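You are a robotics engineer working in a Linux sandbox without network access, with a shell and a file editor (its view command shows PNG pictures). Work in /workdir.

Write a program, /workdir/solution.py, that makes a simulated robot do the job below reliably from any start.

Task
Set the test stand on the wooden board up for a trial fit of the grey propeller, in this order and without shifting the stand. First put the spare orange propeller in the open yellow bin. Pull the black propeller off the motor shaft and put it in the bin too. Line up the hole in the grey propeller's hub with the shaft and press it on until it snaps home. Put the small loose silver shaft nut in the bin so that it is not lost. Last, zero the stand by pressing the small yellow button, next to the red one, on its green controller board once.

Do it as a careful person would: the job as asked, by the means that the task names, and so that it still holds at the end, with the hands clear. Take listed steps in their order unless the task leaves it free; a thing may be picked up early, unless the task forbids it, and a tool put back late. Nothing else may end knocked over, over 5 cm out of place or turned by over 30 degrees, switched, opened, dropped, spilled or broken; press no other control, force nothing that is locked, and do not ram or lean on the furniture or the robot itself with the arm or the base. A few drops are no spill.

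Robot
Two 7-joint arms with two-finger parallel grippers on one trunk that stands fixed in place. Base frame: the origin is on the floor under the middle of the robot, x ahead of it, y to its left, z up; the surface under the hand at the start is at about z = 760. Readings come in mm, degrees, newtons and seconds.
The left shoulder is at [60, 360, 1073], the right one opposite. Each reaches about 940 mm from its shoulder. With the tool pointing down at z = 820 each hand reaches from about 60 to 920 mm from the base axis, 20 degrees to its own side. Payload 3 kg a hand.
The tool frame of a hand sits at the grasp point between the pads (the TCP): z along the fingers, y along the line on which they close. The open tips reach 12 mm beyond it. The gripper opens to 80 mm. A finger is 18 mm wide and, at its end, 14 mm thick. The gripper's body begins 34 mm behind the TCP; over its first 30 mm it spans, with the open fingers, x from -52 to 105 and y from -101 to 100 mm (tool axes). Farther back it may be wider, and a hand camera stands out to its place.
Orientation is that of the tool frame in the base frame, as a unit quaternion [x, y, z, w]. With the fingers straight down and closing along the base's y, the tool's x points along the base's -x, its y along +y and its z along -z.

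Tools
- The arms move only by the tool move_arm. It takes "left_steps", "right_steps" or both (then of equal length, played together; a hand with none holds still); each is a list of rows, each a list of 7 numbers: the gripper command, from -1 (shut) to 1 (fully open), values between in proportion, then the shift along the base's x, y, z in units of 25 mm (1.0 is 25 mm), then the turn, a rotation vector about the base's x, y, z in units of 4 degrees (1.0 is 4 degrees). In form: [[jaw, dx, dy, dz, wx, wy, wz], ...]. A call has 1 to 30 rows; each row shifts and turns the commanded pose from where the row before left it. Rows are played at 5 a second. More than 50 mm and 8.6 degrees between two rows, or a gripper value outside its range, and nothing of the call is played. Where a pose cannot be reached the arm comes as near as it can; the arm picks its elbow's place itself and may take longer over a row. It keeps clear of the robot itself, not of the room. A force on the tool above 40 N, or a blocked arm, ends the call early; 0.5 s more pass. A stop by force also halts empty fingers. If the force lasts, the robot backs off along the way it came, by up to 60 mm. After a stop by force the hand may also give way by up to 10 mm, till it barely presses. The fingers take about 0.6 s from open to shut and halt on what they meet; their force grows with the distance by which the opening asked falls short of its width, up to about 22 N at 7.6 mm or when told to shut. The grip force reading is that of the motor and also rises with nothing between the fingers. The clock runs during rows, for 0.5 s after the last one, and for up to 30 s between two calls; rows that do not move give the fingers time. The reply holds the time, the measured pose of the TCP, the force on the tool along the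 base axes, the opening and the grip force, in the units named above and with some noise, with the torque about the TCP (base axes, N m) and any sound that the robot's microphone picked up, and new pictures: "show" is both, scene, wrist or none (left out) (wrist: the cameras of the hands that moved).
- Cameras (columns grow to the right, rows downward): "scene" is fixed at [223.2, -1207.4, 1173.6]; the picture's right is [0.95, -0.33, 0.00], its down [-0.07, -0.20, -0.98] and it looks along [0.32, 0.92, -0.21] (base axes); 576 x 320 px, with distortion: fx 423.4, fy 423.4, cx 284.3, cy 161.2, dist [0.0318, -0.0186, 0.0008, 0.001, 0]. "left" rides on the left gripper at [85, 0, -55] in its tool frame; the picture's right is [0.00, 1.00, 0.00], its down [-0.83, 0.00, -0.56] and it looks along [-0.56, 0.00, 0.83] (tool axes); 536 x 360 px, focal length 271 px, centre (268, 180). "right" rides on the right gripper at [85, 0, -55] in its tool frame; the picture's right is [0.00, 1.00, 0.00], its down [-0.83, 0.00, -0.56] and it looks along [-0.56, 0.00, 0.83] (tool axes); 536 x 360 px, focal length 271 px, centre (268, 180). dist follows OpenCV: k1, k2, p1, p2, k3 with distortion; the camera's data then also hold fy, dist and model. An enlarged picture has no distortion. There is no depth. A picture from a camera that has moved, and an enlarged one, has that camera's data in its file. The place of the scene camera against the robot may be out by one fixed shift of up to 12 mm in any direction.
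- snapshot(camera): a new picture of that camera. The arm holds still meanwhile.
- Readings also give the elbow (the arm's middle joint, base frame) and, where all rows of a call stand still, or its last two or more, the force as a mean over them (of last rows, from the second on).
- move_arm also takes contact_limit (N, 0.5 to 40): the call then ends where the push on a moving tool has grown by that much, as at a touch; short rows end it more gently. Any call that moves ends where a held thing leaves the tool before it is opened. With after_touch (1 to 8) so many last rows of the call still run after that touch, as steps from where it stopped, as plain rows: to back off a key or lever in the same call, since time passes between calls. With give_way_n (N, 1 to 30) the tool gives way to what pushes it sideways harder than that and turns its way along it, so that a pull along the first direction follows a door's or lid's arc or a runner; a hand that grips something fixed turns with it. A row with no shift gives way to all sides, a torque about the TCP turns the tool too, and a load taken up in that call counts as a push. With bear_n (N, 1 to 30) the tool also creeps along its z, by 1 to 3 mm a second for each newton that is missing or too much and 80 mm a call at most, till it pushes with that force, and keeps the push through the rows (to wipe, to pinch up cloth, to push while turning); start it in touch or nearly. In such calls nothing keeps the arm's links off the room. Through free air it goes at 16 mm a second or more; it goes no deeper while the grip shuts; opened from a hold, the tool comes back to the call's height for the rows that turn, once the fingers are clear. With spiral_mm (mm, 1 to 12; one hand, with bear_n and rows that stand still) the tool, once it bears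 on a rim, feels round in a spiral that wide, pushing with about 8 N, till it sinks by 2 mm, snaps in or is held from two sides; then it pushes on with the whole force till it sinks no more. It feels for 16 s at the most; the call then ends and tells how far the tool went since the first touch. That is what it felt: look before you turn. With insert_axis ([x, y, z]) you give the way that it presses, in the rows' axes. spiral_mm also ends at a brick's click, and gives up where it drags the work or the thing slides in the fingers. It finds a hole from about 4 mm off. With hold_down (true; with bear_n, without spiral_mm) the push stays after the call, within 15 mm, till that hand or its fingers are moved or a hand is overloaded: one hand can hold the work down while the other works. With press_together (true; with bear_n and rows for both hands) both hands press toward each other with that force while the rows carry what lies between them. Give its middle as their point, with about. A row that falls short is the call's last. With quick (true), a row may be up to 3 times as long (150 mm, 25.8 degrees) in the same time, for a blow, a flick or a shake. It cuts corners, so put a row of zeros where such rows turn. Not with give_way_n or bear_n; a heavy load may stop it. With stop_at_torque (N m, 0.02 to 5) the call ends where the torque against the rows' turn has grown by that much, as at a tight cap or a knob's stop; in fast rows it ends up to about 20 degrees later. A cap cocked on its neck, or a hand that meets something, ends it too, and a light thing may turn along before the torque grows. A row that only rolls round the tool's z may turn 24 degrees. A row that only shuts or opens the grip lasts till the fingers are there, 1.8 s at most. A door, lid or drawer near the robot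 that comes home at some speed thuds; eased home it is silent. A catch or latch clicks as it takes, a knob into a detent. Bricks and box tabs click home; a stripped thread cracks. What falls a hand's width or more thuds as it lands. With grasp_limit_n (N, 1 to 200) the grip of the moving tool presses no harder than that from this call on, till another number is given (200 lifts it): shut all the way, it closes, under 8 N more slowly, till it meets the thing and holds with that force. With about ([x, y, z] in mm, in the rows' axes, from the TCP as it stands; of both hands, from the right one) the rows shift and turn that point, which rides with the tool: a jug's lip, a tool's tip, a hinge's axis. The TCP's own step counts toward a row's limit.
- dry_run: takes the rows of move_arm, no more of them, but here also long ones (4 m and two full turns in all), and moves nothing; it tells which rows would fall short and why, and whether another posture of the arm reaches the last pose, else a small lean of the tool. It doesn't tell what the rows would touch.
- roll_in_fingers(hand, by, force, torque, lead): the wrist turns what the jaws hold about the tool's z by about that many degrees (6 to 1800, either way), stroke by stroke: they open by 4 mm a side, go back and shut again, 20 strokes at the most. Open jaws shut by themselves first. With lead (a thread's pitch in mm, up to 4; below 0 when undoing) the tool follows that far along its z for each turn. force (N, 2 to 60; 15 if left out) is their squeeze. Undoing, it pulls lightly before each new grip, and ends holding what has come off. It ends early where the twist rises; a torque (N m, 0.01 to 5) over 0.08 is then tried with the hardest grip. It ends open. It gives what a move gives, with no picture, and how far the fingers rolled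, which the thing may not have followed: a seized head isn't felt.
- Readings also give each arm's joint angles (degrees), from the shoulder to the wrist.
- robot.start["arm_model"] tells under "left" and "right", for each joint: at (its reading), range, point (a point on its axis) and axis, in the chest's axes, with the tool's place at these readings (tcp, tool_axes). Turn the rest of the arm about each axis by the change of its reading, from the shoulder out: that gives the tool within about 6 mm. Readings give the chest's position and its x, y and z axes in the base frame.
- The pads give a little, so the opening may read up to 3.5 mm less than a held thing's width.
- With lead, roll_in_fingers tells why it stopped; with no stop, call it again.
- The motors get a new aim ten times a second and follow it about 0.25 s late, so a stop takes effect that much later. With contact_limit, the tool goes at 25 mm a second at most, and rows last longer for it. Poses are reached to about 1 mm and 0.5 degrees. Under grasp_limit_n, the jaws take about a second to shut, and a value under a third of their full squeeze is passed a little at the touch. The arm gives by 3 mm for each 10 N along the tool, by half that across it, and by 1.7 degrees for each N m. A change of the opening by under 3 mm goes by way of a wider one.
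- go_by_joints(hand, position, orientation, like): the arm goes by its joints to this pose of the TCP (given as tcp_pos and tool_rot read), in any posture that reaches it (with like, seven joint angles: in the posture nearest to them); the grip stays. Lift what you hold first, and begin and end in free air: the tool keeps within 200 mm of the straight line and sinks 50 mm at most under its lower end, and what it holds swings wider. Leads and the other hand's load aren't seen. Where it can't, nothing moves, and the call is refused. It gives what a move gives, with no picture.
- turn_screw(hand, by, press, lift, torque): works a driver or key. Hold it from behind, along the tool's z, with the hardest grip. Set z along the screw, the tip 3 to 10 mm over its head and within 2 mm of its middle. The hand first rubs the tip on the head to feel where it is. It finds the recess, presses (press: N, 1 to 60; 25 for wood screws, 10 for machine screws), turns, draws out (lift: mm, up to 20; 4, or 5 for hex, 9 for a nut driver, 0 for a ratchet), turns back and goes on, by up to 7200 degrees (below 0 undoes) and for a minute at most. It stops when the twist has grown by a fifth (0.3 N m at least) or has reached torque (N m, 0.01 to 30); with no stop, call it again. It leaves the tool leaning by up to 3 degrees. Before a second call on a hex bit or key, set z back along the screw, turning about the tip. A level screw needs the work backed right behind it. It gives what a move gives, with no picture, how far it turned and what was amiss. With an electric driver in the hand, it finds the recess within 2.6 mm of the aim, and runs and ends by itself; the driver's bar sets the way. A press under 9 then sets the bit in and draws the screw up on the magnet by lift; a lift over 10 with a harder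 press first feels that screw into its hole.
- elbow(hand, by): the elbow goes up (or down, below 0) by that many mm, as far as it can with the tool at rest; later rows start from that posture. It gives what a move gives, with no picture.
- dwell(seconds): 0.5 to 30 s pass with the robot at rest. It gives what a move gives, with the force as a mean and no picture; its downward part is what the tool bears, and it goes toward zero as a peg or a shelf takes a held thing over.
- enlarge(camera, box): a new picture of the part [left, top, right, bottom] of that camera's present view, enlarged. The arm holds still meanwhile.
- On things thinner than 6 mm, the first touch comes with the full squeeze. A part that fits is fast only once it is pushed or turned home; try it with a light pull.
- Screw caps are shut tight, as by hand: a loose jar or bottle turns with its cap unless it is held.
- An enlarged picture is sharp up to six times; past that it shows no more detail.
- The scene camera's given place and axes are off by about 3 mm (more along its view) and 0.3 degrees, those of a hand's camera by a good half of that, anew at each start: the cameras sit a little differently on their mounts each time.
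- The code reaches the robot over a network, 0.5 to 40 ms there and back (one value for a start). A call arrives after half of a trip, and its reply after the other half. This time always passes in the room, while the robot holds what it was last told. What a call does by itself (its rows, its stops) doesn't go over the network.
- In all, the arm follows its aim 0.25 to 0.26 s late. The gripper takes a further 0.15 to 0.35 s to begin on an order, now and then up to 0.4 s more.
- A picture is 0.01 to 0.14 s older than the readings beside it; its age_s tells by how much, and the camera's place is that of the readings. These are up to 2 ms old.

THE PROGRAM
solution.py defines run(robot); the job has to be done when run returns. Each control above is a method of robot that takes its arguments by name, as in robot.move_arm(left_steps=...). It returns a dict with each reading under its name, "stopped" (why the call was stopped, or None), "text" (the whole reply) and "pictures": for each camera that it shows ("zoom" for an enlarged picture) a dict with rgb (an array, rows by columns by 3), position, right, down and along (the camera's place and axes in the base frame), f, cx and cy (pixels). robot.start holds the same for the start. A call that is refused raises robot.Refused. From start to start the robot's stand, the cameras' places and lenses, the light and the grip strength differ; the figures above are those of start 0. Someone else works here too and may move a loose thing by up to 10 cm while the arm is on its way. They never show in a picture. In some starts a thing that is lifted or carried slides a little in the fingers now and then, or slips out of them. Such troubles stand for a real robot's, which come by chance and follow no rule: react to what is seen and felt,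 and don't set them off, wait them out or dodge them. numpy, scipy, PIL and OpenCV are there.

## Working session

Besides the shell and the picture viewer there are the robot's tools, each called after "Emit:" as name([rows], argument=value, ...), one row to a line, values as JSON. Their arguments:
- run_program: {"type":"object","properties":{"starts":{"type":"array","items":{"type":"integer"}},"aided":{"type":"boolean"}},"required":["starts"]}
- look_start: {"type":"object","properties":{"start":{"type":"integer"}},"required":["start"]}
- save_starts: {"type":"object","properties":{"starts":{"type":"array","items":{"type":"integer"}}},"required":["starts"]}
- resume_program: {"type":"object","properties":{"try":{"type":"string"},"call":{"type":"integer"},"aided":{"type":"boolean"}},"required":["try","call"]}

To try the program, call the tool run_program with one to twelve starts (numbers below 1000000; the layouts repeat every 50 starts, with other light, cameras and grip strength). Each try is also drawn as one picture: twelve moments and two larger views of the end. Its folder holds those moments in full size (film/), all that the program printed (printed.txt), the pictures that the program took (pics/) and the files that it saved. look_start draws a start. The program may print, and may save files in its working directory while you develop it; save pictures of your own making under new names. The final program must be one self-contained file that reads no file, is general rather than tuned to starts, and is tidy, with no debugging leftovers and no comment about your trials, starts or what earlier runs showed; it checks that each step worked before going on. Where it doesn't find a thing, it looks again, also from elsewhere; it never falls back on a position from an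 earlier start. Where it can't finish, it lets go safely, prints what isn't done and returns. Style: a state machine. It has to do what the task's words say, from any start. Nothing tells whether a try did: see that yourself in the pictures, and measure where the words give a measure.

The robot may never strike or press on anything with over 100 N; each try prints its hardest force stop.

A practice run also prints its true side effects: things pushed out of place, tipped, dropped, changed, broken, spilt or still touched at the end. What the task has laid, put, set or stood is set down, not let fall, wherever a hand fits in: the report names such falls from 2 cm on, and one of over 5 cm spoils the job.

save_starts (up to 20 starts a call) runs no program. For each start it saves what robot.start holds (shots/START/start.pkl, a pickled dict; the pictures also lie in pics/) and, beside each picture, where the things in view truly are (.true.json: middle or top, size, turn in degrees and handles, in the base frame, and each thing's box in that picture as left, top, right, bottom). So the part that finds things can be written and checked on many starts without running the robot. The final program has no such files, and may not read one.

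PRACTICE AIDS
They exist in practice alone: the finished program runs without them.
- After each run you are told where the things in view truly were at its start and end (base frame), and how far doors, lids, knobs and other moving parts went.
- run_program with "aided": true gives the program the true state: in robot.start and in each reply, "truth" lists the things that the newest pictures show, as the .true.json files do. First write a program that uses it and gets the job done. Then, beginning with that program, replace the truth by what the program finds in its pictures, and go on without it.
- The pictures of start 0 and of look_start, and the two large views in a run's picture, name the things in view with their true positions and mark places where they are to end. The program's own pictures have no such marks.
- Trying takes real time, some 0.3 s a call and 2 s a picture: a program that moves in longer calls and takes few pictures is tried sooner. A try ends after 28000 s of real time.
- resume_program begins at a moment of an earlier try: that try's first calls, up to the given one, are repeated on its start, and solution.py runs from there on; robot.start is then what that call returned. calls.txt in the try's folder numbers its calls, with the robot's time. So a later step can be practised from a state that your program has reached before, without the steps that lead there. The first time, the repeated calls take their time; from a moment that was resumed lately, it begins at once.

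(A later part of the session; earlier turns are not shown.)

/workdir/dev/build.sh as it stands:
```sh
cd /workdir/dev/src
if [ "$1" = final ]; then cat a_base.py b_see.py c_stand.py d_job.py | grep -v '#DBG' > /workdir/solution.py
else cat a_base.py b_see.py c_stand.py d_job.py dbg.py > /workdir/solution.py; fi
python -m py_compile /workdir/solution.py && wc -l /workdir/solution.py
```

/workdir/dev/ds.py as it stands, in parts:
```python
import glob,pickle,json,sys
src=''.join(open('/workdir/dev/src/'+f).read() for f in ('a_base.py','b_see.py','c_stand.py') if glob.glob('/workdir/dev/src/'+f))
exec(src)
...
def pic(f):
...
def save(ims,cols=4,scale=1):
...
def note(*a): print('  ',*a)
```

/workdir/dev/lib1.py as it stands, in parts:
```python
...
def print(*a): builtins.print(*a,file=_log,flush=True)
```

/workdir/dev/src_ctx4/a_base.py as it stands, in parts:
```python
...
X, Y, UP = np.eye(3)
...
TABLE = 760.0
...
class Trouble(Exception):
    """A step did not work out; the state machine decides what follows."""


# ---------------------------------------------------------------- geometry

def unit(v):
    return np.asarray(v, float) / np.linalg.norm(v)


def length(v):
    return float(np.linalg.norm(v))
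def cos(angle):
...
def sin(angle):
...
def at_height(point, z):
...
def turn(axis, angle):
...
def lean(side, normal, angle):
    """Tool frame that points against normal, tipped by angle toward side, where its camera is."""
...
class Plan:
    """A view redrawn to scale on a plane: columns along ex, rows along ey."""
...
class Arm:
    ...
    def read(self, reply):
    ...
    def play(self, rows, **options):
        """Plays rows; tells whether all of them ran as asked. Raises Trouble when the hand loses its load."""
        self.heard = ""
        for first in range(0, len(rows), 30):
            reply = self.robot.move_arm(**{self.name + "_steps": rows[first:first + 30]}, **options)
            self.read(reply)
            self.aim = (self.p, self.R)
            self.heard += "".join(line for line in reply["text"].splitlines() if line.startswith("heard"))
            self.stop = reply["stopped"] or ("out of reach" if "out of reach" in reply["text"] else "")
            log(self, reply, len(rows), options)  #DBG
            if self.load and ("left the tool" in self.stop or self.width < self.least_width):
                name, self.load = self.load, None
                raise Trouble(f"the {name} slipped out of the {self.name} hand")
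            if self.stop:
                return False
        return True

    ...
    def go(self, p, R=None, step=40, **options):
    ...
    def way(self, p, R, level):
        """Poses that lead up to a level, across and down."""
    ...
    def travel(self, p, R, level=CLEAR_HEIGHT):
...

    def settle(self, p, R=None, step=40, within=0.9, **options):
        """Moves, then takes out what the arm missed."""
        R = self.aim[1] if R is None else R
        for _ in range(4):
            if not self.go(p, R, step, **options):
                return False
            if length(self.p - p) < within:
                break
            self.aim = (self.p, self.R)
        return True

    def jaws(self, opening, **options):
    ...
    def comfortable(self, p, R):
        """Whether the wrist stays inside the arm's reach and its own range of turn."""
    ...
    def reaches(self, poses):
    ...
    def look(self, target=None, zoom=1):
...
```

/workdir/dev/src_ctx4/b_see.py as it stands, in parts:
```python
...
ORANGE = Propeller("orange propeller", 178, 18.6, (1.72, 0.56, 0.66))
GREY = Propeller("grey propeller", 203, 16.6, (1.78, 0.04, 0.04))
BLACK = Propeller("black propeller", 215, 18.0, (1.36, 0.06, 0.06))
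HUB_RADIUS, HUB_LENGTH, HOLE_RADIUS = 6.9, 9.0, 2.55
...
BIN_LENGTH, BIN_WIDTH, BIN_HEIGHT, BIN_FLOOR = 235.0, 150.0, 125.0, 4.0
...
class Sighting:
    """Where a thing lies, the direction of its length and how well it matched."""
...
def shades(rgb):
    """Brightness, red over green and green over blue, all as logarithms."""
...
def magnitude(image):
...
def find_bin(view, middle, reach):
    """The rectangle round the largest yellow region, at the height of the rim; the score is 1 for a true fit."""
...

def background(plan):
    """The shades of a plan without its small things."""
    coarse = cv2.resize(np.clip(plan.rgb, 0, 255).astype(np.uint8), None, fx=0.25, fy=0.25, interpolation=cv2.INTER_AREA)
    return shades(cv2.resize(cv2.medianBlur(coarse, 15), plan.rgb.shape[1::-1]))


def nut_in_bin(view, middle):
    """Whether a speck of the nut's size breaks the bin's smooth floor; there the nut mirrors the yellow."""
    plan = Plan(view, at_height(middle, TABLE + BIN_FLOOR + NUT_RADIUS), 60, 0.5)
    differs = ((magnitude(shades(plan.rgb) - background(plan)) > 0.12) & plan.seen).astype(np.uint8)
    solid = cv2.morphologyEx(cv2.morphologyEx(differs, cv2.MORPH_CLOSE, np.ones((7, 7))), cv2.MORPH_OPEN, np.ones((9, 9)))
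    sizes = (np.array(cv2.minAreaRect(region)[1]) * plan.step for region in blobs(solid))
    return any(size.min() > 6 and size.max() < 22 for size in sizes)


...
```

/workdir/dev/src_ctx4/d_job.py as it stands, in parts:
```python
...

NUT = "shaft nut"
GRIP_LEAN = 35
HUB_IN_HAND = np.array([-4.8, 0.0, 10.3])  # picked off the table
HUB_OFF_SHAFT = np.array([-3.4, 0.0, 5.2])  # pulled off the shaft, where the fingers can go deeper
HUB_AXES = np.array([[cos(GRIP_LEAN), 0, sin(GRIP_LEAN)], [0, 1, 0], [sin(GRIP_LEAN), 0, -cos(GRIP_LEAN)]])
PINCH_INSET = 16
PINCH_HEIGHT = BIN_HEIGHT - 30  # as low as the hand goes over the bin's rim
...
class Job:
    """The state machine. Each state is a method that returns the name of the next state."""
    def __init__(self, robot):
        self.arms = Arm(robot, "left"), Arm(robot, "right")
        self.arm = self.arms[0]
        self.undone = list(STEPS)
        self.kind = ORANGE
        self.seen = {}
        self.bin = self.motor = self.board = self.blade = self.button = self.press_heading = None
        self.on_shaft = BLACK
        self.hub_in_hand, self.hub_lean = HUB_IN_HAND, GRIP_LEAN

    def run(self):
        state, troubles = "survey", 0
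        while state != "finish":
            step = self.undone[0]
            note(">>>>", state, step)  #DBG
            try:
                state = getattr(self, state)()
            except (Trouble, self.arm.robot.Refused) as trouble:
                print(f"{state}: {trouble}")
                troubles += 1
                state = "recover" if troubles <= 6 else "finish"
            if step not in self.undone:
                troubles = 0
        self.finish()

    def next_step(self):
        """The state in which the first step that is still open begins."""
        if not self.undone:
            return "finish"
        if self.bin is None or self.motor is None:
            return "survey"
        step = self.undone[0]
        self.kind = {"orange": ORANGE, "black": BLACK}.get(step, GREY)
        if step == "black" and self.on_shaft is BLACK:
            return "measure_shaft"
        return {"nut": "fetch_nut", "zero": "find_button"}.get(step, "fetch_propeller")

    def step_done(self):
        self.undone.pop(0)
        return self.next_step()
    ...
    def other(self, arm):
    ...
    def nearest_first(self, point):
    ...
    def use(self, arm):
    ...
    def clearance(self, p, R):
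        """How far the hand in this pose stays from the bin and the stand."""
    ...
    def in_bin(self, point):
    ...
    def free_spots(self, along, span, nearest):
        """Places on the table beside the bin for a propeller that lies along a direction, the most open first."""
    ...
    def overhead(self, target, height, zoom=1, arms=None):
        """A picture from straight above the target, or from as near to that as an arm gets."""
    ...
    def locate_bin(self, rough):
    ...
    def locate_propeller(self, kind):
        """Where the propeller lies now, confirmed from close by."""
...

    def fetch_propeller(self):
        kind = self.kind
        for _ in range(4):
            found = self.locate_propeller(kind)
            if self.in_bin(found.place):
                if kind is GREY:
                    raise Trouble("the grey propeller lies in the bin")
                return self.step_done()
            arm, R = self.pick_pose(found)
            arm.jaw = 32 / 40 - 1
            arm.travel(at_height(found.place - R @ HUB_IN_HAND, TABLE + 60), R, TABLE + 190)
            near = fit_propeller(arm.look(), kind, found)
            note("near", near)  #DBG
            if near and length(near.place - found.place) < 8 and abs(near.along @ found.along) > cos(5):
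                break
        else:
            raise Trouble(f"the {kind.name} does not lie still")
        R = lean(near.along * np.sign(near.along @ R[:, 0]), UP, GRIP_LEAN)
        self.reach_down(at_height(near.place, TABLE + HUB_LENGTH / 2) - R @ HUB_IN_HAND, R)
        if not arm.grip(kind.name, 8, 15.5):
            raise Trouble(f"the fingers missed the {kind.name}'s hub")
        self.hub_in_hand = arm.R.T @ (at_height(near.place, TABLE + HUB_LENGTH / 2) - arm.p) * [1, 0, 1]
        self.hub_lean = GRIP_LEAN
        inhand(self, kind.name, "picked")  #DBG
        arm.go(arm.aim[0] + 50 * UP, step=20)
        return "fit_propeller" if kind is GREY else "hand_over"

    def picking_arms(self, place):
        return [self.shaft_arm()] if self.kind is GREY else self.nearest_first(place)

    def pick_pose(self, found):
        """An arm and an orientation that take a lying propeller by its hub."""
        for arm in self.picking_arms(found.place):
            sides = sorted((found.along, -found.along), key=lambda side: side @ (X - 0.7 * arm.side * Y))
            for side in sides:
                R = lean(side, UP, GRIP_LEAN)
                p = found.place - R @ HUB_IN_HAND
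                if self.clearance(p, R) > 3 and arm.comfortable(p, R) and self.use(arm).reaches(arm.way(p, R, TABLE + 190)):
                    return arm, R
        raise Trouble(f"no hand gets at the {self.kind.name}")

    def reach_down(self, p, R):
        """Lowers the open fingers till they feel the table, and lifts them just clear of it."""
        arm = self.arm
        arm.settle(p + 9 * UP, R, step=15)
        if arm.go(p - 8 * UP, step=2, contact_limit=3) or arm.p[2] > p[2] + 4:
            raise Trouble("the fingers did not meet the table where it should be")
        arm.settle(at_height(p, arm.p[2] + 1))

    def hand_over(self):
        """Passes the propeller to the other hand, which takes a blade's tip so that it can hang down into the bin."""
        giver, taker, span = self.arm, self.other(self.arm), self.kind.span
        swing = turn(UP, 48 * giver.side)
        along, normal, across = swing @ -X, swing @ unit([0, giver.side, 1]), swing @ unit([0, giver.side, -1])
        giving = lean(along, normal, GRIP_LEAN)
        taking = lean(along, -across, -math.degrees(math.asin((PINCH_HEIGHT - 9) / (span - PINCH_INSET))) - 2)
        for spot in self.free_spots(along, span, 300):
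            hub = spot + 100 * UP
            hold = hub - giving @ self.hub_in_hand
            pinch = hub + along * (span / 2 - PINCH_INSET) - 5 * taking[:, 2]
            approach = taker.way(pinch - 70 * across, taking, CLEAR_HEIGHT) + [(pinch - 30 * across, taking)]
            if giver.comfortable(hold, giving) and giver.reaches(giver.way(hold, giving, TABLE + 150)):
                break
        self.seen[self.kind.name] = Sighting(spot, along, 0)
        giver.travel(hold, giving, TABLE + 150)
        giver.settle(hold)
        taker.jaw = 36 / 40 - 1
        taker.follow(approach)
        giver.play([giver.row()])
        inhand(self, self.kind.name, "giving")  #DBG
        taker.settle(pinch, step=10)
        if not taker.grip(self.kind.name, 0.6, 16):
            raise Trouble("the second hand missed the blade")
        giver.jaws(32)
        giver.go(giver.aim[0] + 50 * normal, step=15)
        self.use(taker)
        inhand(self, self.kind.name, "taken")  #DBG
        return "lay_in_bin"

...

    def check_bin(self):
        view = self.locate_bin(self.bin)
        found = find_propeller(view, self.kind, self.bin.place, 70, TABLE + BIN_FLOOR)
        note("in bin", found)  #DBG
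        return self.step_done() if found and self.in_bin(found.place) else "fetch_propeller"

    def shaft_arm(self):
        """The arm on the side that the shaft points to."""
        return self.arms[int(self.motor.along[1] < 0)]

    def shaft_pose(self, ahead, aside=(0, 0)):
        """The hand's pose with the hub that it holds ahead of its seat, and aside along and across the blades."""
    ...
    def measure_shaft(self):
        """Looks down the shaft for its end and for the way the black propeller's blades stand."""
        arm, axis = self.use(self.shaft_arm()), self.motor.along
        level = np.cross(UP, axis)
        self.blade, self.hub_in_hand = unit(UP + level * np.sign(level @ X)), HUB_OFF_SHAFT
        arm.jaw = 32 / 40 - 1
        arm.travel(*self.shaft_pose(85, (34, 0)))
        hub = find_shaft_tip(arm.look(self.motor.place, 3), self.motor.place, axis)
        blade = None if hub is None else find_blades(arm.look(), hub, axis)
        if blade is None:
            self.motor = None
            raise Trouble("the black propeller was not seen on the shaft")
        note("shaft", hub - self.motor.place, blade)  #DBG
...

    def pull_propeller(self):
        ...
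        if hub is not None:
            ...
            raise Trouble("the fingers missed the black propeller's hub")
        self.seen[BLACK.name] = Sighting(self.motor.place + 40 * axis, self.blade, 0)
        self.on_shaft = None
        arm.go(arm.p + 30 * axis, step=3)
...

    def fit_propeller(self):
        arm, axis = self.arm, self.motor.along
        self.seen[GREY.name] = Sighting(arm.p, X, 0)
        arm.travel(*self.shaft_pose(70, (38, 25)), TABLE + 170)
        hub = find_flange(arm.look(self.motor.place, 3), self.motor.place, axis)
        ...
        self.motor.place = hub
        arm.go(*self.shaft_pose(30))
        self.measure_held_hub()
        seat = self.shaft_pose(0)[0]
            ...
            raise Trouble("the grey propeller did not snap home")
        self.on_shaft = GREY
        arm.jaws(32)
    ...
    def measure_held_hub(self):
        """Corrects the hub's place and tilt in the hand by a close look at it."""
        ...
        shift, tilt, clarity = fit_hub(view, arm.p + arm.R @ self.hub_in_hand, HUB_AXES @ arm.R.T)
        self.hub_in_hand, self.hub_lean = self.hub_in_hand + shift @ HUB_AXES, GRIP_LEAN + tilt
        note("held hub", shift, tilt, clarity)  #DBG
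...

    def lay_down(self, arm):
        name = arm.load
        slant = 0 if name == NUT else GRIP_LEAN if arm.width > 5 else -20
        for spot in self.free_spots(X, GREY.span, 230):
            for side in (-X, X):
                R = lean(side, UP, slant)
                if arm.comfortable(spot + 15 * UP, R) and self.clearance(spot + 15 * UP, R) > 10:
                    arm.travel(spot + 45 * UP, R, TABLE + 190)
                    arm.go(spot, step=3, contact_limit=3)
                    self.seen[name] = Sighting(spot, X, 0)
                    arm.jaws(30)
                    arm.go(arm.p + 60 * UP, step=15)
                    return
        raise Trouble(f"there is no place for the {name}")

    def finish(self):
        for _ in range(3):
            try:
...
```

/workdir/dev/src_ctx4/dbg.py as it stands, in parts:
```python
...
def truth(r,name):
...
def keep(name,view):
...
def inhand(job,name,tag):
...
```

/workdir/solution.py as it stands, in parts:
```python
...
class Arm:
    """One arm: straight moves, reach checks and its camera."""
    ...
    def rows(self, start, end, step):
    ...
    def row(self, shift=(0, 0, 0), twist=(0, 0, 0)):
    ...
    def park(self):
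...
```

```bash
cd /workdir/dev/src; python - <<'E'
import re
def sub(f,a,b,n=1):
    s=open(f).read(); assert s.count(a)>=1,(f,a); open(f,'w').write(s.replace(a,b) if n==0 else s.replace(a,b,n))
# ---- base
sub('a_base.py','''    """A step did not work out; the state machine decides what follows."""
''','''    """A step did not work out; the state machine decides what follows."""


class Slip(Trouble):
    """A hand has lost what it held."""

    def __init__(self, thing, place):
        super().__init__(f"the {thing} slipped out of the fingers")
        self.thing, self.place = thing, place
''')
sub('a_base.py','''Raises Trouble when the hand loses its load''','''Raises Slip when the hand loses its load''')
sub('a_base.py','''                name, self.load = self.load, None
                raise Trouble(f"the {name} slipped out of the {self.name} hand")''','''                thing, self.load = self.load, None
                raise Slip(thing, self.p)''')
sub('a_base.py','''    def settle(self, p, R=None, step=40, within=0.9, **options):
        """Moves, then takes out what the arm missed."""
        R = self.aim[1] if R is None else R
        for _ in range(4):
            if not self.go(p, R, step, **options):
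                return False
            if length(self.p - p) < within:
                break
            self.aim = (self.p, self.R)
        return True
''','''    def settle(self, p, R=None, step=40, within=0.9, **options):
        """Moves, then takes out what the arm missed, a part at a time."""
        R = self.aim[1] if R is None else R
        for _ in range(6):
            if not self.go(p, R, step, **options):
                return False
            if length(self.p - p) < within:
                break
            self.aim = (self.aim[0] + 0.4 * (self.p - self.aim[0]), self.aim[1])
        return True
''')
# ---- see
sub('b_see.py','''def background(plan):''','''def propeller_in_bin(view, kind, box):
    """Whether enough of the propeller's shade shows between the bin's walls, however it lies there."""
    plan = Plan(view, box.place + 15 * UP, BIN_LENGTH / 2, 1, box.along, np.cross(UP, box.along))
    inside = plan.seen & (np.abs(plan.x) < BIN_LENGTH / 2 - 8) & (np.abs(plan.y) < BIN_WIDTH / 2 - 5)
    note("in bin area", (inside & (magnitude(shades(plan.rgb) - np.float32(kind.shade)) < 0.4)).sum())  #DBG
    return (inside & (magnitude(shades(plan.rgb) - np.float32(kind.shade)) < 0.4)).sum() > 300


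def background(plan):''')
E
cd /workdir; python - <<'E'
exec(open('/workdir/dev/ds.py').read())
import os,re
# in-bin areas on all full runs' bin views
def area(v,kind,box,t):
    plan = Plan(v, box.place + 15 * UP, BIN_LENGTH / 2, 1, box.along, np.cross(UP, box.along))
    inside = plan.seen & (np.abs(plan.x) < BIN_LENGTH / 2 - 8) & (np.abs(plan.y) < BIN_WIDTH / 2 - 5)
    return int((inside & (magnitude(shades(plan.rgb) - np.float32(kind.shade)) < t)).sum())
for d in sorted(glob.glob('runs/02[5-9]_*')+glob.glob('runs/030_*')):
    out=[]
    for f in sorted(glob.glob(d+'/pics/*_left.png'))[:40]:
        v=pic(f)
        if abs(v.origin[2]-1160)>6 or v.axes[2,2]>-0.99: continue
        b=find_bin(v,v.origin,260)
        if b and b.score>.9 and length((b.place-v.origin)[:2])<30:
            out.append([area(v,k,b,t) for k in (ORANGE,BLACK) for t in (.3,.4)])
    print(d[5:],out[:4])
E
```

```text
025_start0 [[0, 9785, 0, 0], [1322, 10852, 0, 0], [1355, 14669, 745, 1077]]
026_start11 [[0, 5212, 0, 0], [1446, 7442, 0, 0], [1392, 7798, 1042, 1474]]
027_start11 [[0, 5446, 0, 0], [1206, 7252, 177, 241], [1308, 7988, 989, 1421]]
027_start42 [[0, 5266, 0, 0], [1360, 8252, 0, 0], [1395, 7617, 1041, 1455]]
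028_start11 [[0, 5208, 0, 0], [1425, 7667, 17, 50], [857, 7405, 901, 1373]]
028_start2 [[0, 11894, 0, 0], [1389, 13622, 16, 60], [1271, 11635, 1256, 1767]]
029_start2 []
030_start1 [[35, 1001, 0, 0], [1197, 4140, 0, 0], [1123, 7171, 445, 994]]
030_start3 [[3, 9610, 0, 0], [1627, 12691, 0, 0], [1682, 11730, 1080, 1602]]
030_start4 [[2645, 10355, 0, 0], [5588, 13450, 0, 7]]
030_start5 [[0, 4962, 0, 0], [1715, 7434, 0, 0], [1786, 7399, 557, 691]]
030_start6 [[0, 6667, 0, 0], [1390, 12103, 0, 0], [1570, 12454, 1345, 1583]]
030_start7 [[0, 5241, 0, 0], [861, 7800, 188, 227], [999, 8882, 854, 1208]]
```

```bash
cd /workdir; cat > dev/t1.py <<'E'
exec(open('/workdir/dev/ds.py').read())
ims=[]
def masks(v,kind,box):
    plan = Plan(v, box.place + 15 * UP, BIN_LENGTH / 2, 1, box.along, np.cross(UP, box.along))
    inside = plan.seen & (np.abs(plan.x) < BIN_LENGTH / 2 - 15) & (np.abs(plan.y) < BIN_WIDTH / 2 - 10)
    s=shades(plan.rgb)
    own=magnitude(s - np.float32(kind.shade))
    m= inside & (own<0.4) & (magnitude(s-background(plan))>1.5*own) 
    return plan,m
for d in sorted(glob.glob('runs/02[5-9]_*')+glob.glob('runs/030_*')):
    out=[]
    for f in sorted(glob.glob(d+'/pics/*_left.png'))[:40]:
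        v=pic(f)
        if abs(v.origin[2]-1160)>6 or v.axes[2,2]>-0.99: continue
        b=find_bin(v,v.origin,260)
        if b and b.score>.9 and length((b.place-v.origin)[:2])<30 and len(out)<3:
            (p,mo),(_,mb)=masks(v,ORANGE,b),masks(v,BLACK,b)
            out.append((int(mo.sum()),int(mb.sum())))
            if d[5:] in('027_start11','030_start7','030_start4','030_start1'): ims+= [p.rgb,np.dstack([mo*255,mo*0+mb*255,mb*255])]
    print(d[5:],out)
save(ims,6,0.8)
E
python dev/t1.py
```

```text
025_start0 [(11, 0), (742, 0), (722, 943)]
026_start11 [(1, 0), (1090, 0), (662, 1349)]
027_start11 [(0, 0), (764, 0), (721, 1327)]
027_start42 [(0, 0), (936, 0), (773, 1343)]
028_start11 [(18, 0), (1098, 0), (248, 1209)]
028_start2 [(45, 0), (1185, 0), (1094, 1504)]
029_start2 []
030_start1 [(0, 0), (786, 0), (655, 923)]
030_start3 [(20, 0), (1123, 0), (1049, 1453)]
030_start4 [(226, 0), (1346, 0)]
030_start5 [(19, 0), (1305, 0), (1349, 628)]
030_start6 [(0, 0), (1019, 0), (1016, 1550)]
030_start7 [(0, 0), (309, 0), (432, 1148)]
```

View /workdir/dev/m.png

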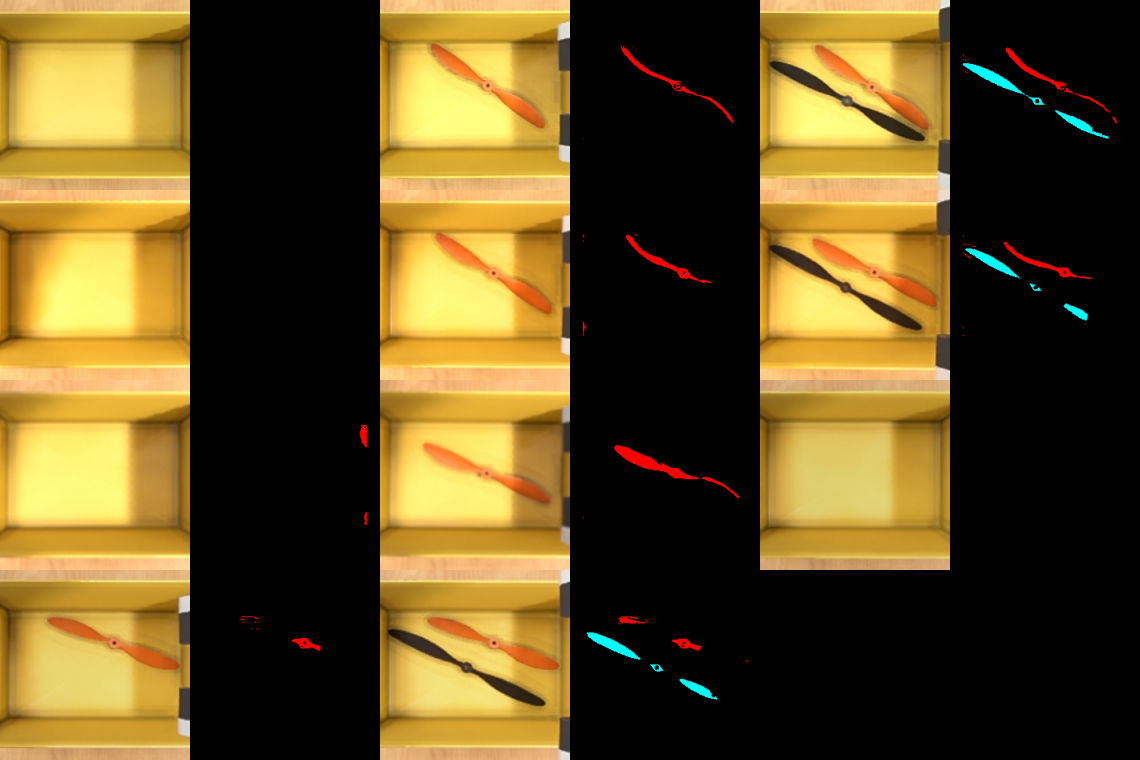

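```bash
cd /workdir; python - <<'E'
s=open('dev/t1.py').read()
a=s.index("    own=magnitude"); b=s.index("    return plan,m")
s=s[:a]+"""    change=s-background(plan)
    m=inside&(change[...,1]>0.25 if kind is ORANGE else change[...,0]<-0.22)
"""+s[b:]
s=s.replace("2 - 15)","2 - 25)")
open('dev/t1.py','w').write(s)
E
python dev/t1.py
```

```text
025_start0 [(0, 0), (2104, 12), (1394, 2311)]
026_start11 [(0, 0), (2221, 73), (1713, 2392)]
027_start11 [(0, 8), (2142, 77), (1906, 2433)]
027_start42 [(0, 0), (2106, 27), (1803, 2369)]
028_start11 [(0, 0), (2230, 75), (2106, 2326)]
028_start2 [(0, 0), (2140, 141), (2034, 2464)]
029_start2 []
030_start1 [(0, 0), (2162, 35), (1967, 2439)]
030_start3 [(0, 0), (2119, 87), (1828, 2547)]
030_start4 [(0, 24), (2205, 81)]
030_start5 [(0, 0), (2111, 52), (2049, 1249)]
030_start6 [(0, 0), (2159, 38), (2030, 2383)]
030_start7 [(0, 0), (2045, 14), (2048, 2407)]
```

```bash
cd /workdir/dev/src; cat > ../sub.py <<'E'
def sub(f,a,b):
    f='/workdir/dev/src/'+f
    s=open(f).read(); assert s.count(a)==1,(f,s.count(a),a); open(f,'w').write(s.replace(a,b))
def between(f,a,z,b):
    "replace from a up to (not including) z"
    f='/workdir/dev/src/'+f
    s=open(f).read(); assert s.count(a)==1,(f,s.count(a),a); i=s.index(a); j=s.index(z,i+len(a)); open(f,'w').write(s[:i]+b+s[j:])
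E
python - <<'E'
exec(open('/workdir/dev/sub.py').read())
between('b_see.py','def propeller_in_bin','def background','')
sub('b_see.py','def nut_in_bin','''def propeller_in_bin(view, kind, box):
    """Whether enough that is redder or darker than the yellow shows between the bin's walls."""
    plan = Plan(view, box.place + 15 * UP, BIN_LENGTH / 2, 1, box.along, np.cross(UP, box.along))
    change = shades(plan.rgb) - background(plan)
    shows = change[..., 1] > 0.25 if kind is ORANGE else change[..., 0] < -0.22
    return (shows & plan.seen & (np.abs(plan.x) < BIN_LENGTH / 2 - 25) & (np.abs(plan.y) < BIN_WIDTH / 2 - 10)).sum() > 500


def nut_in_bin''')
between('d_job.py','    def check_bin','    def shaft_arm','''    def check_bin(self):
        view = self.locate_bin(self.bin)
        return self.step_done() if propeller_in_bin(view, self.kind, self.bin) else "fetch_propeller"

''')
sub('d_job.py','''                print(f"{state}: {trouble}")
                troubles += 1
''','''                print(f"{state}: {trouble}")
                if isinstance(trouble, Slip):
                    self.seen[trouble.thing] = Sighting(trouble.place, X, 0)
                troubles += 1
''')
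sub('d_job.py','''            return "measure_shaft"
        return {''','''            return "measure_shaft"
        last = self.seen.get(NUT if step == "nut" else self.kind.name)
        if step in ("orange", "black", "nut") and last and length((last.place - self.bin.place)[:2]) < 200:
            return "check_nut" if step == "nut" else "check_bin"
        return {''')
between('d_job.py','    def fetch_propeller','    def reach_down','''    def fetch_propeller(self):
        kind = self.kind
        for _ in range(4):
            found = self.locate_propeller(kind)
            if self.in_bin(found.place):
                if kind is GREY:
                    raise Trouble("the grey propeller lies in the bin")
                return self.step_done()
            arm, grip, R = self.choose_grip(found)
            arm.jaw = 32 / 40 - 1
            arm.travel(at_height(found.place - R @ grip.hub, TABLE + 60), R, TABLE + 190)
            near = fit_propeller(arm.look(), kind, found)
            note("near", near, grip)  #DBG
            if near and length(near.place - found.place) < 8 and abs(near.along @ found.along) > cos(5):
                break
        else:
            raise Trouble(f"the {kind.name} does not lie still")
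        R = lean(near.along * np.sign(near.along @ R[:, 0]), UP, grip.lean)
        hub = at_height(near.place, TABLE + HUB_LENGTH / 2)
        self.reach_down(hub - R @ grip.hub, R)
        if not arm.grip(kind.name, 7, 21):
            raise Trouble(f"the fingers missed the {kind.name}")
        self.grip = Grip(arm.R.T @ (hub - arm.p) * [1, 0, 1], grip.lean)
        inhand(self, kind.name, "picked")  #DBG
        arm.go(arm.aim[0] + 50 * UP, step=20)
        if grip is not TABLE_GRIP or arm not in self.picking_arms(hub) or not 11.5 < arm.width < 15.5:
            return "recover"
        return "fit_propeller" if kind is GREY else "hand_over"

    def picking_arms(self, place):
        return [self.shaft_arm()] if self.kind is GREY else self.nearest_first(place)

    def choose_grip(self, found):
        """An arm, a grip and an orientation for a lying propeller; failing the usual grip, one that can move it aside."""
        choices = [(arm, TABLE_GRIP) for arm in self.picking_arms(found.place)]
        choices += [(arm, grip) for grip in SPARE_GRIPS for arm in self.nearest_first(found.place)]
        for arm, grip in choices:
            for side in sorted((found.along, -found.along), key=lambda side: side @ (X - 0.7 * arm.side * Y)):
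                R = lean(side, UP, grip.lean)
                p = found.place - R @ grip.hub
                if self.clearance(p, R) > 3 and arm.comfortable(p, R) and self.use(arm).reaches(arm.way(p, R, TABLE + 190)):
                    return arm, grip, R
        raise Trouble(f"no hand gets at the {self.kind.name}")

''')
between('d_job.py','NUT = "shaft nut"','HUB_AXES =','''@dataclass(eq=False)
class Grip:
    """Where a held propeller's hub is in the tool frame, and how far the tool leans against the hub's axis."""
    hub: np.ndarray
    lean: float


NUT = "shaft nut"
GRIP_LEAN = 35
TABLE_GRIP = Grip(np.array([-4.8, 0.0, 10.3]), GRIP_LEAN)
SHAFT_GRIP = Grip(np.array([-3.4, 0.0, 5.2]), GRIP_LEAN)  # off the table the fingers can go deeper
SPARE_GRIPS = [Grip(np.array([0.0, 0.0, 8.2]) + ahead * X, 0) for ahead in (0, 55, -55)] + [
    Grip(TABLE_GRIP.hub + ahead * np.array([cos(GRIP_LEAN), 0, sin(GRIP_LEAN)]), GRIP_LEAN) for ahead in (0, 55)]
''')
s=open('d_job.py').read()
s=s.replace("self.hub_in_hand, self.hub_lean = HUB_IN_HAND, GRIP_LEAN","self.grip = TABLE_GRIP")
s=s.replace("self.blade, self.hub_in_hand = unit(UP + level * np.sign(level @ X)), HUB_OFF_SHAFT","self.blade, self.grip = unit(UP + level * np.sign(level @ X)), SHAFT_GRIP")
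s=s.replace("self.hub_in_hand, self.hub_lean = self.hub_in_hand + shift @ HUB_AXES, GRIP_LEAN + tilt","self.grip = Grip(self.grip.hub + shift @ HUB_AXES, GRIP_LEAN + tilt)")
s=s.replace("self.hub_in_hand","self.grip.hub").replace("self.hub_lean","self.grip.lean")
s=s.replace("        self.seen[self.kind.name] = Sighting(spot, along, 0)\n","").replace("        self.seen[BLACK.name] = Sighting(self.motor.place + 40 * axis, self.blade, 0)\n","").replace("        self.seen[GREY.name] = Sighting(arm.p, X, 0)\n","")
open('d_job.py','w').write(s)
between('d_job.py','    def lay_down','    def finish','''    def lay_down(self, arm):
        name = arm.load
        grip = Grip(8 * UP, 0) if name == NUT else self.grip
        for spot in self.free_spots(X, GREY.span, 230):
            for side in (-X, X):
                R = lean(side, UP, grip.lean)
                p = spot - R @ grip.hub
                if arm.comfortable(p, R) and self.clearance(p, R) > 10:
                    arm.travel(p + 30 * UP, R, TABLE + 190)
                    arm.go(p - 5 * UP, step=3, contact_limit=3)
                    self.seen[name] = Sighting(spot, X, 0)
                    arm.jaws(32)
                    arm.go(arm.p + 60 * UP, step=15)
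                    return
        raise Trouble(f"there is no place for the {name}")

''')
sub('d_job.py','''        giver.jaws(32)
''','''        giver.jaws(32)
        self.grip = Grip(np.array([PINCH_INSET - span / 2, 0, 0]) @ turn(Y, -slant) * [1, 1, 1], slant)
''')
E
grep -n "hub_in_hand\|HUB_IN_HAND\|HUB_OFF" *.py; grep -n "taking = " d_job.py
```

```text
dbg.py:16:    note('   TRUE',name,tag,t and (A.R.T@(np.array(t['centre'])-A.p),t['centre'],t['yaw'],t['tilt'],t['foot_top_z']),'believed',job.hub_in_hand)
313:        taking = lean(along, -across, -math.degrees(math.asin((PINCH_HEIGHT - 9) / (span - PINCH_INSET))) - 2)
```

```bash
cd /workdir/dev/src; python - <<'E'
exec(open('/workdir/dev/sub.py').read())
sub('d_job.py','''        self.grip = Grip(np.array([PINCH_INSET - span / 2, 0, 0]) @ turn(Y, -slant) * [1, 1, 1], slant)
''','''        self.grip = Grip(taking.T @ (hub - pinch), -droop)
''')
sub('d_job.py','''        taking = lean(along, -across, -math.degrees(math.asin((PINCH_HEIGHT - 9) / (span - PINCH_INSET))) - 2)
''','''        droop = math.degrees(math.asin((PINCH_HEIGHT - 9) / (span - PINCH_INSET))) + 2
        taking = lean(along, -across, -droop)
''')
sub('dbg.py','job.hub_in_hand','job.grip.hub')
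between('d_job.py','''        arm.go(*self.shaft_pose(30))
''','''        self.on_shaft = GREY''','''        for spiral in (2.5, 4):
            arm.go(*self.shaft_pose(30), step=10)
            self.measure_held_hub()
            arm.settle(*self.shaft_pose(17.5), step=6, within=0.7)
            arm.play([arm.row()] * 5, bear_n=4, spiral_mm=spiral, insert_axis=[float(v) for v in -axis])
            note("inserted", (arm.p - self.shaft_pose(0)[0]) @ axis)  #DBG
            if "snap" in arm.heard:
                break
        else:
            raise Trouble("the grey propeller did not snap home")
''')
E
cat > /workdir/dev/t_drop.py <<'E'


import random
def run(robot):
    job=Job(robot)
    seed=int(abs(robot.start['left_tcp_pos'][0]*10+robot.start['pictures']['left']['rgb'].sum()))+SEED
    rnd=random.Random(seed)
    TN={NUT:'spinner nut'}
    plan={ORANGE.name:[rnd.uniform(60,900) for _ in range(N_OR)],BLACK.name:[rnd.uniform(40,330) for _ in range(N_BL)],GREY.name:[rnd.uniform(130,480) for _ in range(N_GR)],NUT:[rnd.uniform(40,700) for _ in range(N_NUT)]}
    st={'d':0,'n':0}
    play=Arm.play; grip=Arm.grip
    def g(self,name,*a,**o):
        if not job.other(self).load: st['d']=0
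        return grip(self,name,*a,**o)
    def spy(self,rows,**o):
        name=self.load
        if name and plan[name] and not o and not job.other(self).load:
            for i,r in enumerate(rows):
                st['d']+=25*length(r[1:4])
                if st['d']>plan[name][0]:
                    d=plan[name].pop(0); st['d']=0
                    self.load=None; w=(self.width+5)/40-1
                    play(self,rows[:i]+[[w]+r[1:] for r in rows[i:i+3]]+[[w]+[0]*6]*3)
                    note('INDUCED',name,'%.0f'%d,self.p); st['pending']=name
                    raise Slip(name,self.p)
        return play(self,rows,**o)
    Arm.play=spy; Arm.grip=g
    rec=Job.recover
    def recover(self):
        nxt=rec(self)
        name=st.pop('pending',None)
        if name:
            p=at_height(self.seen[name].place,TABLE); st['n']+=1
            v=self.overhead(p,420); keep('d%d_wide'%st['n'],v)
            t=truth(robot.snapshot(camera=self.arm.name),TN.get(name,name))
            note('LANDED',st['n'],name,t and (t['centre'],t['yaw'],t['tilt'],t['foot_top_z']))
            pickle.dump((name,p,t),open('d%d_true.pkl'%st['n'],'wb'))
            if t:
                v=self.overhead(np.array(t['centre']),250)
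                if v: keep('d%d_close'%st['n'],v)
        return nxt
    Job.recover=recover
    views=Job.table_views
    def few(self,hint):
        for k,x in enumerate(views(self,hint)):
            if hint is not None and k>1: return
            yield x
    Job.table_views=few
    state,troubles='survey',0
    while state!='finish' and job.undone[0]!='zero':
        step=job.undone[0]; note('>>>>',state,step)
        try: state=getattr(job,state)()
        except (Trouble,robot.Refused) as tr:
            note('TROUBLE',state,tr)
            if isinstance(tr,Slip): job.seen[tr.thing]=Sighting(tr.place,X,0)
            else: troubles+=1; print(state,tr)
            state='recover'
            if troubles>1:
                print('GAVE UP',step); job.undone.pop(0)
        if step not in job.undone: troubles=0
    for a in job.arms: a.park()
SEED=0;N_OR=1;N_BL=2;N_GR=2;N_NUT=2
E
cd /workdir; bash dev/build.sh; cat dev/t_drop.py >> solution.py
```

```text
1391 /workdir/solution.py
```

Emit:
run_program(starts=[8,9,10,12,13,14], aided=true)

```text
start 8: the program ran to its end; ended at 416 s after 228 calls; force stops 0; side effects: prop was dropped, not set down; black propeller was let fall 12 cm into its place; picture: runs/033_start8/film.png
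truly, at the start (base frame, mm): orange propeller middle [550.0, -270.0, 765.0], turned -90.0 degrees; parts bin middle [550.0, 180.0, 822.0], turned -90.0 degrees; motor bell middle [827.0, -113.0, 874.0], turned to 0.0 degrees (shut 0.0, open 360.0); black propeller middle [811.0, -97.0, 874.0], turned -134.0 degrees; spinner nut middle [643.0, -170.0, 765.0], turned -90.0 degrees; marker pen middle [460.0, -450.0, 769.0], turned -90.0 degrees
truly, at the end (base frame, mm): parts bin middle [551.0, 178.0, 822.0], turned -90.0 degrees; motor bell middle [827.0, -113.0, 874.0], turned to -0.5 degrees (shut 0.0, open 360.0); black propeller middle [688.0, -119.0, 765.0], turned 168.0 degrees; spinner nut middle [643.0, -170.0, 765.0], turned -90.0 degrees; marker pen middle [460.0, -450.0, 769.0], turned -90.0 degrees; 4 mm hex key middle [730.0, -465.0, 762.0], turned -70.0 degrees
truly, parts that move: motor bell turns from 0 (shut) to 360 (open) degrees: 0 at the start, -0.5 to 0 on the way, -0.5 at the end; zero button slides from 0 (shut) to 1 (open) mm: -0 at the start, -0 to -0 on the way, -0 at the end
fetch_propeller the black propeller was not found
fetch_propeller the black propeller was not found
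GAVE UP black
fetch_propeller the left arm was stopped (stopped in row 3 (left hand): the arm was blocked (forearm o)
fetch_propeller the left arm was stopped (stopped in row 4 (left hand): the arm was blocked (forearm o)
GAVE UP grey
fetch_nut the fingers did not meet the table where it should be
fetch_nut the fingers did not meet the table where it should be
GAVE UP nut

start 9: the program ran to its end; ended at 641 s after 347 calls; force stops 0; side effects: prop grey tipped; prop grey was dropped, not set down; prop was dropped, not set down; spinner was dropped, not set down; black propeller was let fall 10 cm into its place; spinner nut was let fall 19 cm into its place; picture: runs/033_start9/film.png
truly, at the start (base frame, mm): orange propeller middle [450.0, -220.0, 765.0], turned -90.0 degrees; parts bin middle [450.0, 230.0, 822.0], turned -90.0 degrees; motor bell middle [727.0, -63.0, 874.0], turned to 0.0 degrees (shut 0.0, open 360.0); black propeller middle [711.0, -47.0, 874.0], turned -134.0 degrees; spinner nut middle [543.0, -120.0, 765.0], turned -90.0 degrees; pliers middle [685.0, 267.0, 768.0], turned -8.0 degrees; marker pen middle [360.0, -400.0, 769.0], turned -90.0 degrees; motor wire middle [830.0, -22.0, 796.0]; grey propeller middle [480.0, 0.0, 765.0], turned 0.0 degrees; motor wire middle [830.0, -18.0, 792.0]; motor wire middle [833.0, -26.0, 796.0]; sleeved power module middle [824.0, 12.0, 773.0], turned 161.0 degrees; plug adapter middle [681.0, 396.0, 764.0], turned -75.0 degrees; module plug middle [783.0, -31.0, 773.0], turned 106.0 degrees; 4 mm hex key middle [630.0, -415.0, 762.0], turned -70.0 degrees; big battery middle [730.0, -180.0, 781.0], turned 148.0 degrees
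truly, at the end (base frame, mm): orange propeller middle [480.0, 30.0, 765.0], turned -46.0 degrees; parts bin middle [454.0, 303.0, 822.0], turned -90.0 degrees; motor bell middle [727.0, -63.0, 874.0], turned to -0.1 degrees (shut 0.0, open 360.0); black propeller middle [668.0, -36.0, 765.0], turned -104.0 degrees; spinner nut middle [513.0, 149.0, 765.0], turned -84.0 degrees; marker pen middle [360.0, -400.0, 769.0], turned -90.0 degrees; 4 mm hex key middle [630.0, -415.0, 762.0], turned -70.0 degrees; plug adapter middle [681.0, 396.0, 764.0], turned -75.0 degrees; pliers middle [685.0, 267.0, 768.0], turned -8.0 degrees; small battery middle [685.0, -530.0, 778.0], turned 178.0 degrees; logger's USB plug middle [757.0, -399.0, 764.0], turned 96.0 degrees; big battery middle [730.0, -180.0, 781.0], turned 148.0 degrees
truly, parts that move: motor bell turns from 0 (shut) to 360 (open) degrees: 0 at the start, -0.1 to 0 on the way, -0.1 at the end
fetch_propeller the orange propeller was not found
fetch_propeller the orange propeller was not found
GAVE UP orange
fetch_propeller the black propeller was not found
fetch_propeller the black propeller was not found
GAVE UP black
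fetch_propeller the grey propeller was not found
fetch_propeller the grey propeller was not found
GAVE UP grey

start 10: the program ran to its end; ended at 383 s after 199 calls; force stops 1, the hardest at 40 N; side effects: prop grey tipped; parts bin was pushed out of place; prop orange was dropped, not set down; prop was dropped, not set down; spinner was dropped, not set down; orange propeller was let fall 16 cm into its place; picture: runs/033_start10/film.png
truly, at the start (base frame, mm): orange propeller middle [500.0, -270.0, 765.0], turned -90.0 degrees; parts bin middle [500.0, 180.0, 822.0], turned -90.0 degrees; motor bell middle [777.0, -113.0, 874.0], turned to 0.0 degrees (shut 0.0, open 360.0); black propeller middle [761.0, -97.0, 874.0], turned -134.0 degrees; spinner nut middle [593.0, -170.0, 765.0], turned -90.0 degrees; marker pen middle [410.0, -450.0, 769.0], turned -90.0 degrees; 4 mm hex key middle [680.0, -465.0, 762.0], turned -70.0 degrees
truly, at the end (base frame, mm): orange propeller middle [460.0, 135.0, 769.0], turned -49.0 degrees; parts bin middle [451.0, 136.0, 822.0], turned -91.0 degrees; motor bell middle [777.0, -113.0, 874.0], turned to -0.2 degrees (shut 0.0, open 360.0); black propeller middle [710.0, -106.0, 765.0], turned 166.0 degrees; spinner nut middle [524.0, 31.0, 765.0], turned -49.0 degrees; marker pen middle [410.0, -450.0, 769.0], turned -90.0 degrees; 4 mm hex key middle [680.0, -465.0, 762.0], turned -70.0 degrees; plug adapter middle [731.0, 347.0, 764.0], turned -75.0 degrees; pliers middle [735.0, 217.0, 768.0], turned -8.0 degrees; small battery middle [735.0, -580.0, 778.0], turned 178.0 degrees
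truly, parts that move: motor bell turns from 0 (shut) to 360 (open) degrees: 0 at the start, -0.2 to 0 on the way, -0.2 at the end
fetch_propeller the black propeller was not found
fetch_propeller the black propeller was not found
GAVE UP black
fetch_propeller no hand gets at the grey propeller
fetch_propeller no hand gets at the grey propeller
GAVE UP grey

start 12: the program crashed; ended at 441 s after 225 calls; force stops 0; side effects: prop grey tipped; prop was dropped, not set down; orange propeller was let fall 3 cm into its place; black propeller was let fall 13 cm into its place; picture: runs/033_start12/film.png
truly, at the start (base frame, mm): orange propeller middle [550.0, -270.0, 765.0], turned -90.0 degrees; parts bin middle [550.0, 180.0, 822.0], turned -90.0 degrees; motor bell middle [827.0, -113.0, 874.0], turned to 0.0 degrees (shut 0.0, open 360.0); black propeller middle [811.0, -97.0, 874.0], turned -134.0 degrees; spinner nut middle [643.0, -170.0, 765.0], turned -90.0 degrees; marker pen middle [460.0, -450.0, 769.0], turned -90.0 degrees; grey propeller middle [580.0, -50.0, 765.0], turned 0.0 degrees; 4 mm hex key middle [730.0, -465.0, 762.0], turned -70.0 degrees; small screw middle [783.0, -491.0, 762.0], turned -70.0 degrees
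truly, at the end (base frame, mm): parts bin middle [550.0, 180.0, 822.0], turned -90.0 degrees; motor bell middle [827.0, -113.0, 874.0], turned to -0.5 degrees (shut 0.0, open 360.0); black propeller middle [650.0, -161.0, 765.0], turned -110.0 degrees; spinner nut middle [647.0, -199.0, 765.0], turned 105.0 degrees; grey propeller middle [578.0, -16.0, 765.0], turned -7.0 degrees; big battery middle [830.0, -230.0, 781.0], turned 148.0 degrees; marker pen middle [460.0, -450.0, 769.0], turned -90.0 degrees; thrust stand middle [917.0, -165.0, 825.0], turned -90.0 degrees; controller board middle [905.0, -197.0, 784.0], turned -29.0 degrees; taped harness middle [931.0, -89.0, 794.0]; jumper wire middle [961.0, -152.0, 824.0]; jumper wire middle [969.0, -190.0, 832.0]; jumper wire middle [968.0, -149.0, 819.0]; jumper wire middle [974.0, -147.0, 830.0]; jumper wire middle [984.0, -169.0, 831.0]; jumper wire middle [966.0, -145.0, 796.0]
truly, parts that move: motor bell turns from 0 (shut) to 360 (open) degrees: 0 at the start, -0.5 to 0 on the way, -0.5 at the end; zero button slides from 0 (shut) to 1 (open) mm: -0 at the start, -0 to -0 on the way, -0 at the end
fetch_propeller the black propeller does not lie still
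fetch_propeller the black propeller does not lie still
GAVE UP black
recover the left arm was stopped (out of reach)
recover the left arm was stopped (out of reach)
GAVE UP grey
recover the left arm was stopped (out of reach)
recover the left arm was stopped (out of reach)
GAVE UP nut
Traceback (most recent call last):
  File "solution.py", line 1452, in run
    for a in job.arms: a.park()
                       ~~~~~~^^
  File "solution.py", line 270, in park
    self.travel(PARKING * [1, self.side, 1], DOWNWARD)
    ~~~~~~~~~~~^^^^^^^^^^^^^^^^^^^^^^^^^^^^^^^^^^^^^^^
  File "solution.py", line 266, in travel
    self.follow(self.way(p, R, level))
    ~~~~~~~~~~~^^^^^^^^^^^^^^^^^^^^^^^
  File "solution.py", line 254, in follow
    raise Trouble(f"the {self.name} arm was stopped ({self.stop[:60]})")
<run_path>.Trouble: the left arm was stopped (out of reach)

start 13: the program ran to its end; ended at 525 s after 305 calls; force stops 0; side effects: prop orange was dropped, not set down; prop grey was dropped, not set down; picture: runs/033_start13/film.png
truly, at the start (base frame, mm): orange propeller middle [450.0, -220.0, 765.0], turned -90.0 degrees; parts bin middle [450.0, 230.0, 822.0], turned -90.0 degrees; motor bell middle [727.0, -63.0, 874.0], turned to 0.0 degrees (shut 0.0, open 360.0); black propeller middle [711.0, -47.0, 874.0], turned -134.0 degrees; spinner nut middle [543.0, -120.0, 765.0], turned -90.0 degrees; pliers middle [685.0, 267.0, 768.0], turned -8.0 degrees; grey propeller middle [480.0, 0.0, 765.0], turned 0.0 degrees; big battery middle [730.0, -180.0, 781.0], turned 148.0 degrees; 4 mm hex key middle [630.0, -415.0, 762.0], turned -70.0 degrees
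truly, at the end (base frame, mm): parts bin middle [449.0, 230.0, 822.0], turned -90.0 degrees; motor bell middle [727.0, -63.0, 874.0], turned to -1.2 degrees (shut 0.0, open 360.0); spinner nut middle [543.0, -120.0, 765.0], turned -90.0 degrees; zero button middle [810.0, -183.0, 785.0], slid to -0.0 (shut 0.0, open 1.0); marker pen middle [360.0, -400.0, 769.0], turned -90.0 degrees; 4 mm hex key middle [630.0, -415.0, 762.0], turned -70.0 degrees; plug adapter middle [681.0, 397.0, 764.0], turned -75.0 degrees; pliers middle [685.0, 267.0, 768.0], turned -8.0 degrees; small battery middle [685.0, -530.0, 778.0], turned 178.0 degrees; logger's USB plug middle [757.0, -399.0, 764.0], turned 96.0 degrees; big battery middle [730.0, -180.0, 781.0], turned 148.0 degrees
truly, parts that move: motor bell turns from 0 (shut) to 360 (open) degrees: 0 at the start, -1.2 to 0 on the way, -1.2 at the end; zero button slides from 0 (shut) to 1 (open) mm: -0 at the start, -0 to -0 on the way, -0 at the end; record button slides from 0 (shut) to 1 (open) mm: -0 at the start, -0 to -0 on the way, -0 at the end
fetch_nut the left arm was stopped (out of reach)
recover the left arm was stopped (out of reach)
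GAVE UP nut

start 14: the program ran to its end; ended at 562 s after 304 calls; force stops 0; side effects: prop grey tipped; prop was dropped, not set down; spinner was dropped, not set down; black propeller was let fall 12 cm into its place; spinner nut was let fall 16 cm into its place; picture: runs/033_start14/film.png
truly, at the start (base frame, mm): orange propeller middle [500.0, -270.0, 765.0], turned -90.0 degrees; parts bin middle [500.0, 180.0, 822.0], turned -90.0 degrees; motor bell middle [777.0, -113.0, 874.0], turned to 0.0 degrees (shut 0.0, open 360.0); black propeller middle [761.0, -97.0, 874.0], turned -134.0 degrees; spinner nut middle [593.0, -170.0, 765.0], turned -90.0 degrees; pliers middle [735.0, 217.0, 768.0], turned -8.0 degrees; marker pen middle [410.0, -450.0, 769.0], turned -90.0 degrees; grey propeller middle [530.0, -50.0, 765.0], turned 0.0 degrees; plug adapter middle [731.0, 346.0, 764.0], turned -75.0 degrees
truly, at the end (base frame, mm): orange propeller middle [490.0, -190.0, 765.0], turned 156.0 degrees; parts bin middle [500.0, 180.0, 822.0], turned -90.0 degrees; motor bell middle [777.0, -113.0, 874.0], turned to -0.7 degrees (shut 0.0, open 360.0); black propeller middle [768.0, -28.0, 765.0], turned 159.0 degrees; spinner nut middle [496.0, 241.0, 771.0], turned 130.0 degrees; marker pen middle [410.0, -450.0, 769.0], turned -90.0 degrees; 4 mm hex key middle [680.0, -465.0, 762.0], turned -70.0 degrees; plug adapter middle [731.0, 346.0, 764.0], turned -75.0 degrees; pliers middle [735.0, 217.0, 768.0], turned -8.0 degrees; small battery middle [735.0, -580.0, 778.0], turned 178.0 degrees; big battery middle [780.0, -230.0, 781.0], turned 148.0 degrees
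truly, parts that move: motor bell turns from 0 (shut) to 360 (open) degrees: 0 at the start, -0.7 to 0 on the way, -0.7 at the end
fetch_propeller the orange propeller was not found
fetch_propeller the orange propeller was not found
GAVE UP orange
fetch_propeller the black propeller was not found
fetch_propeller the black propeller was not found
GAVE UP black
fetch_propeller no hand gets at the grey propeller
fetch_propeller no hand gets at the grey propeller
GAVE UP grey
```

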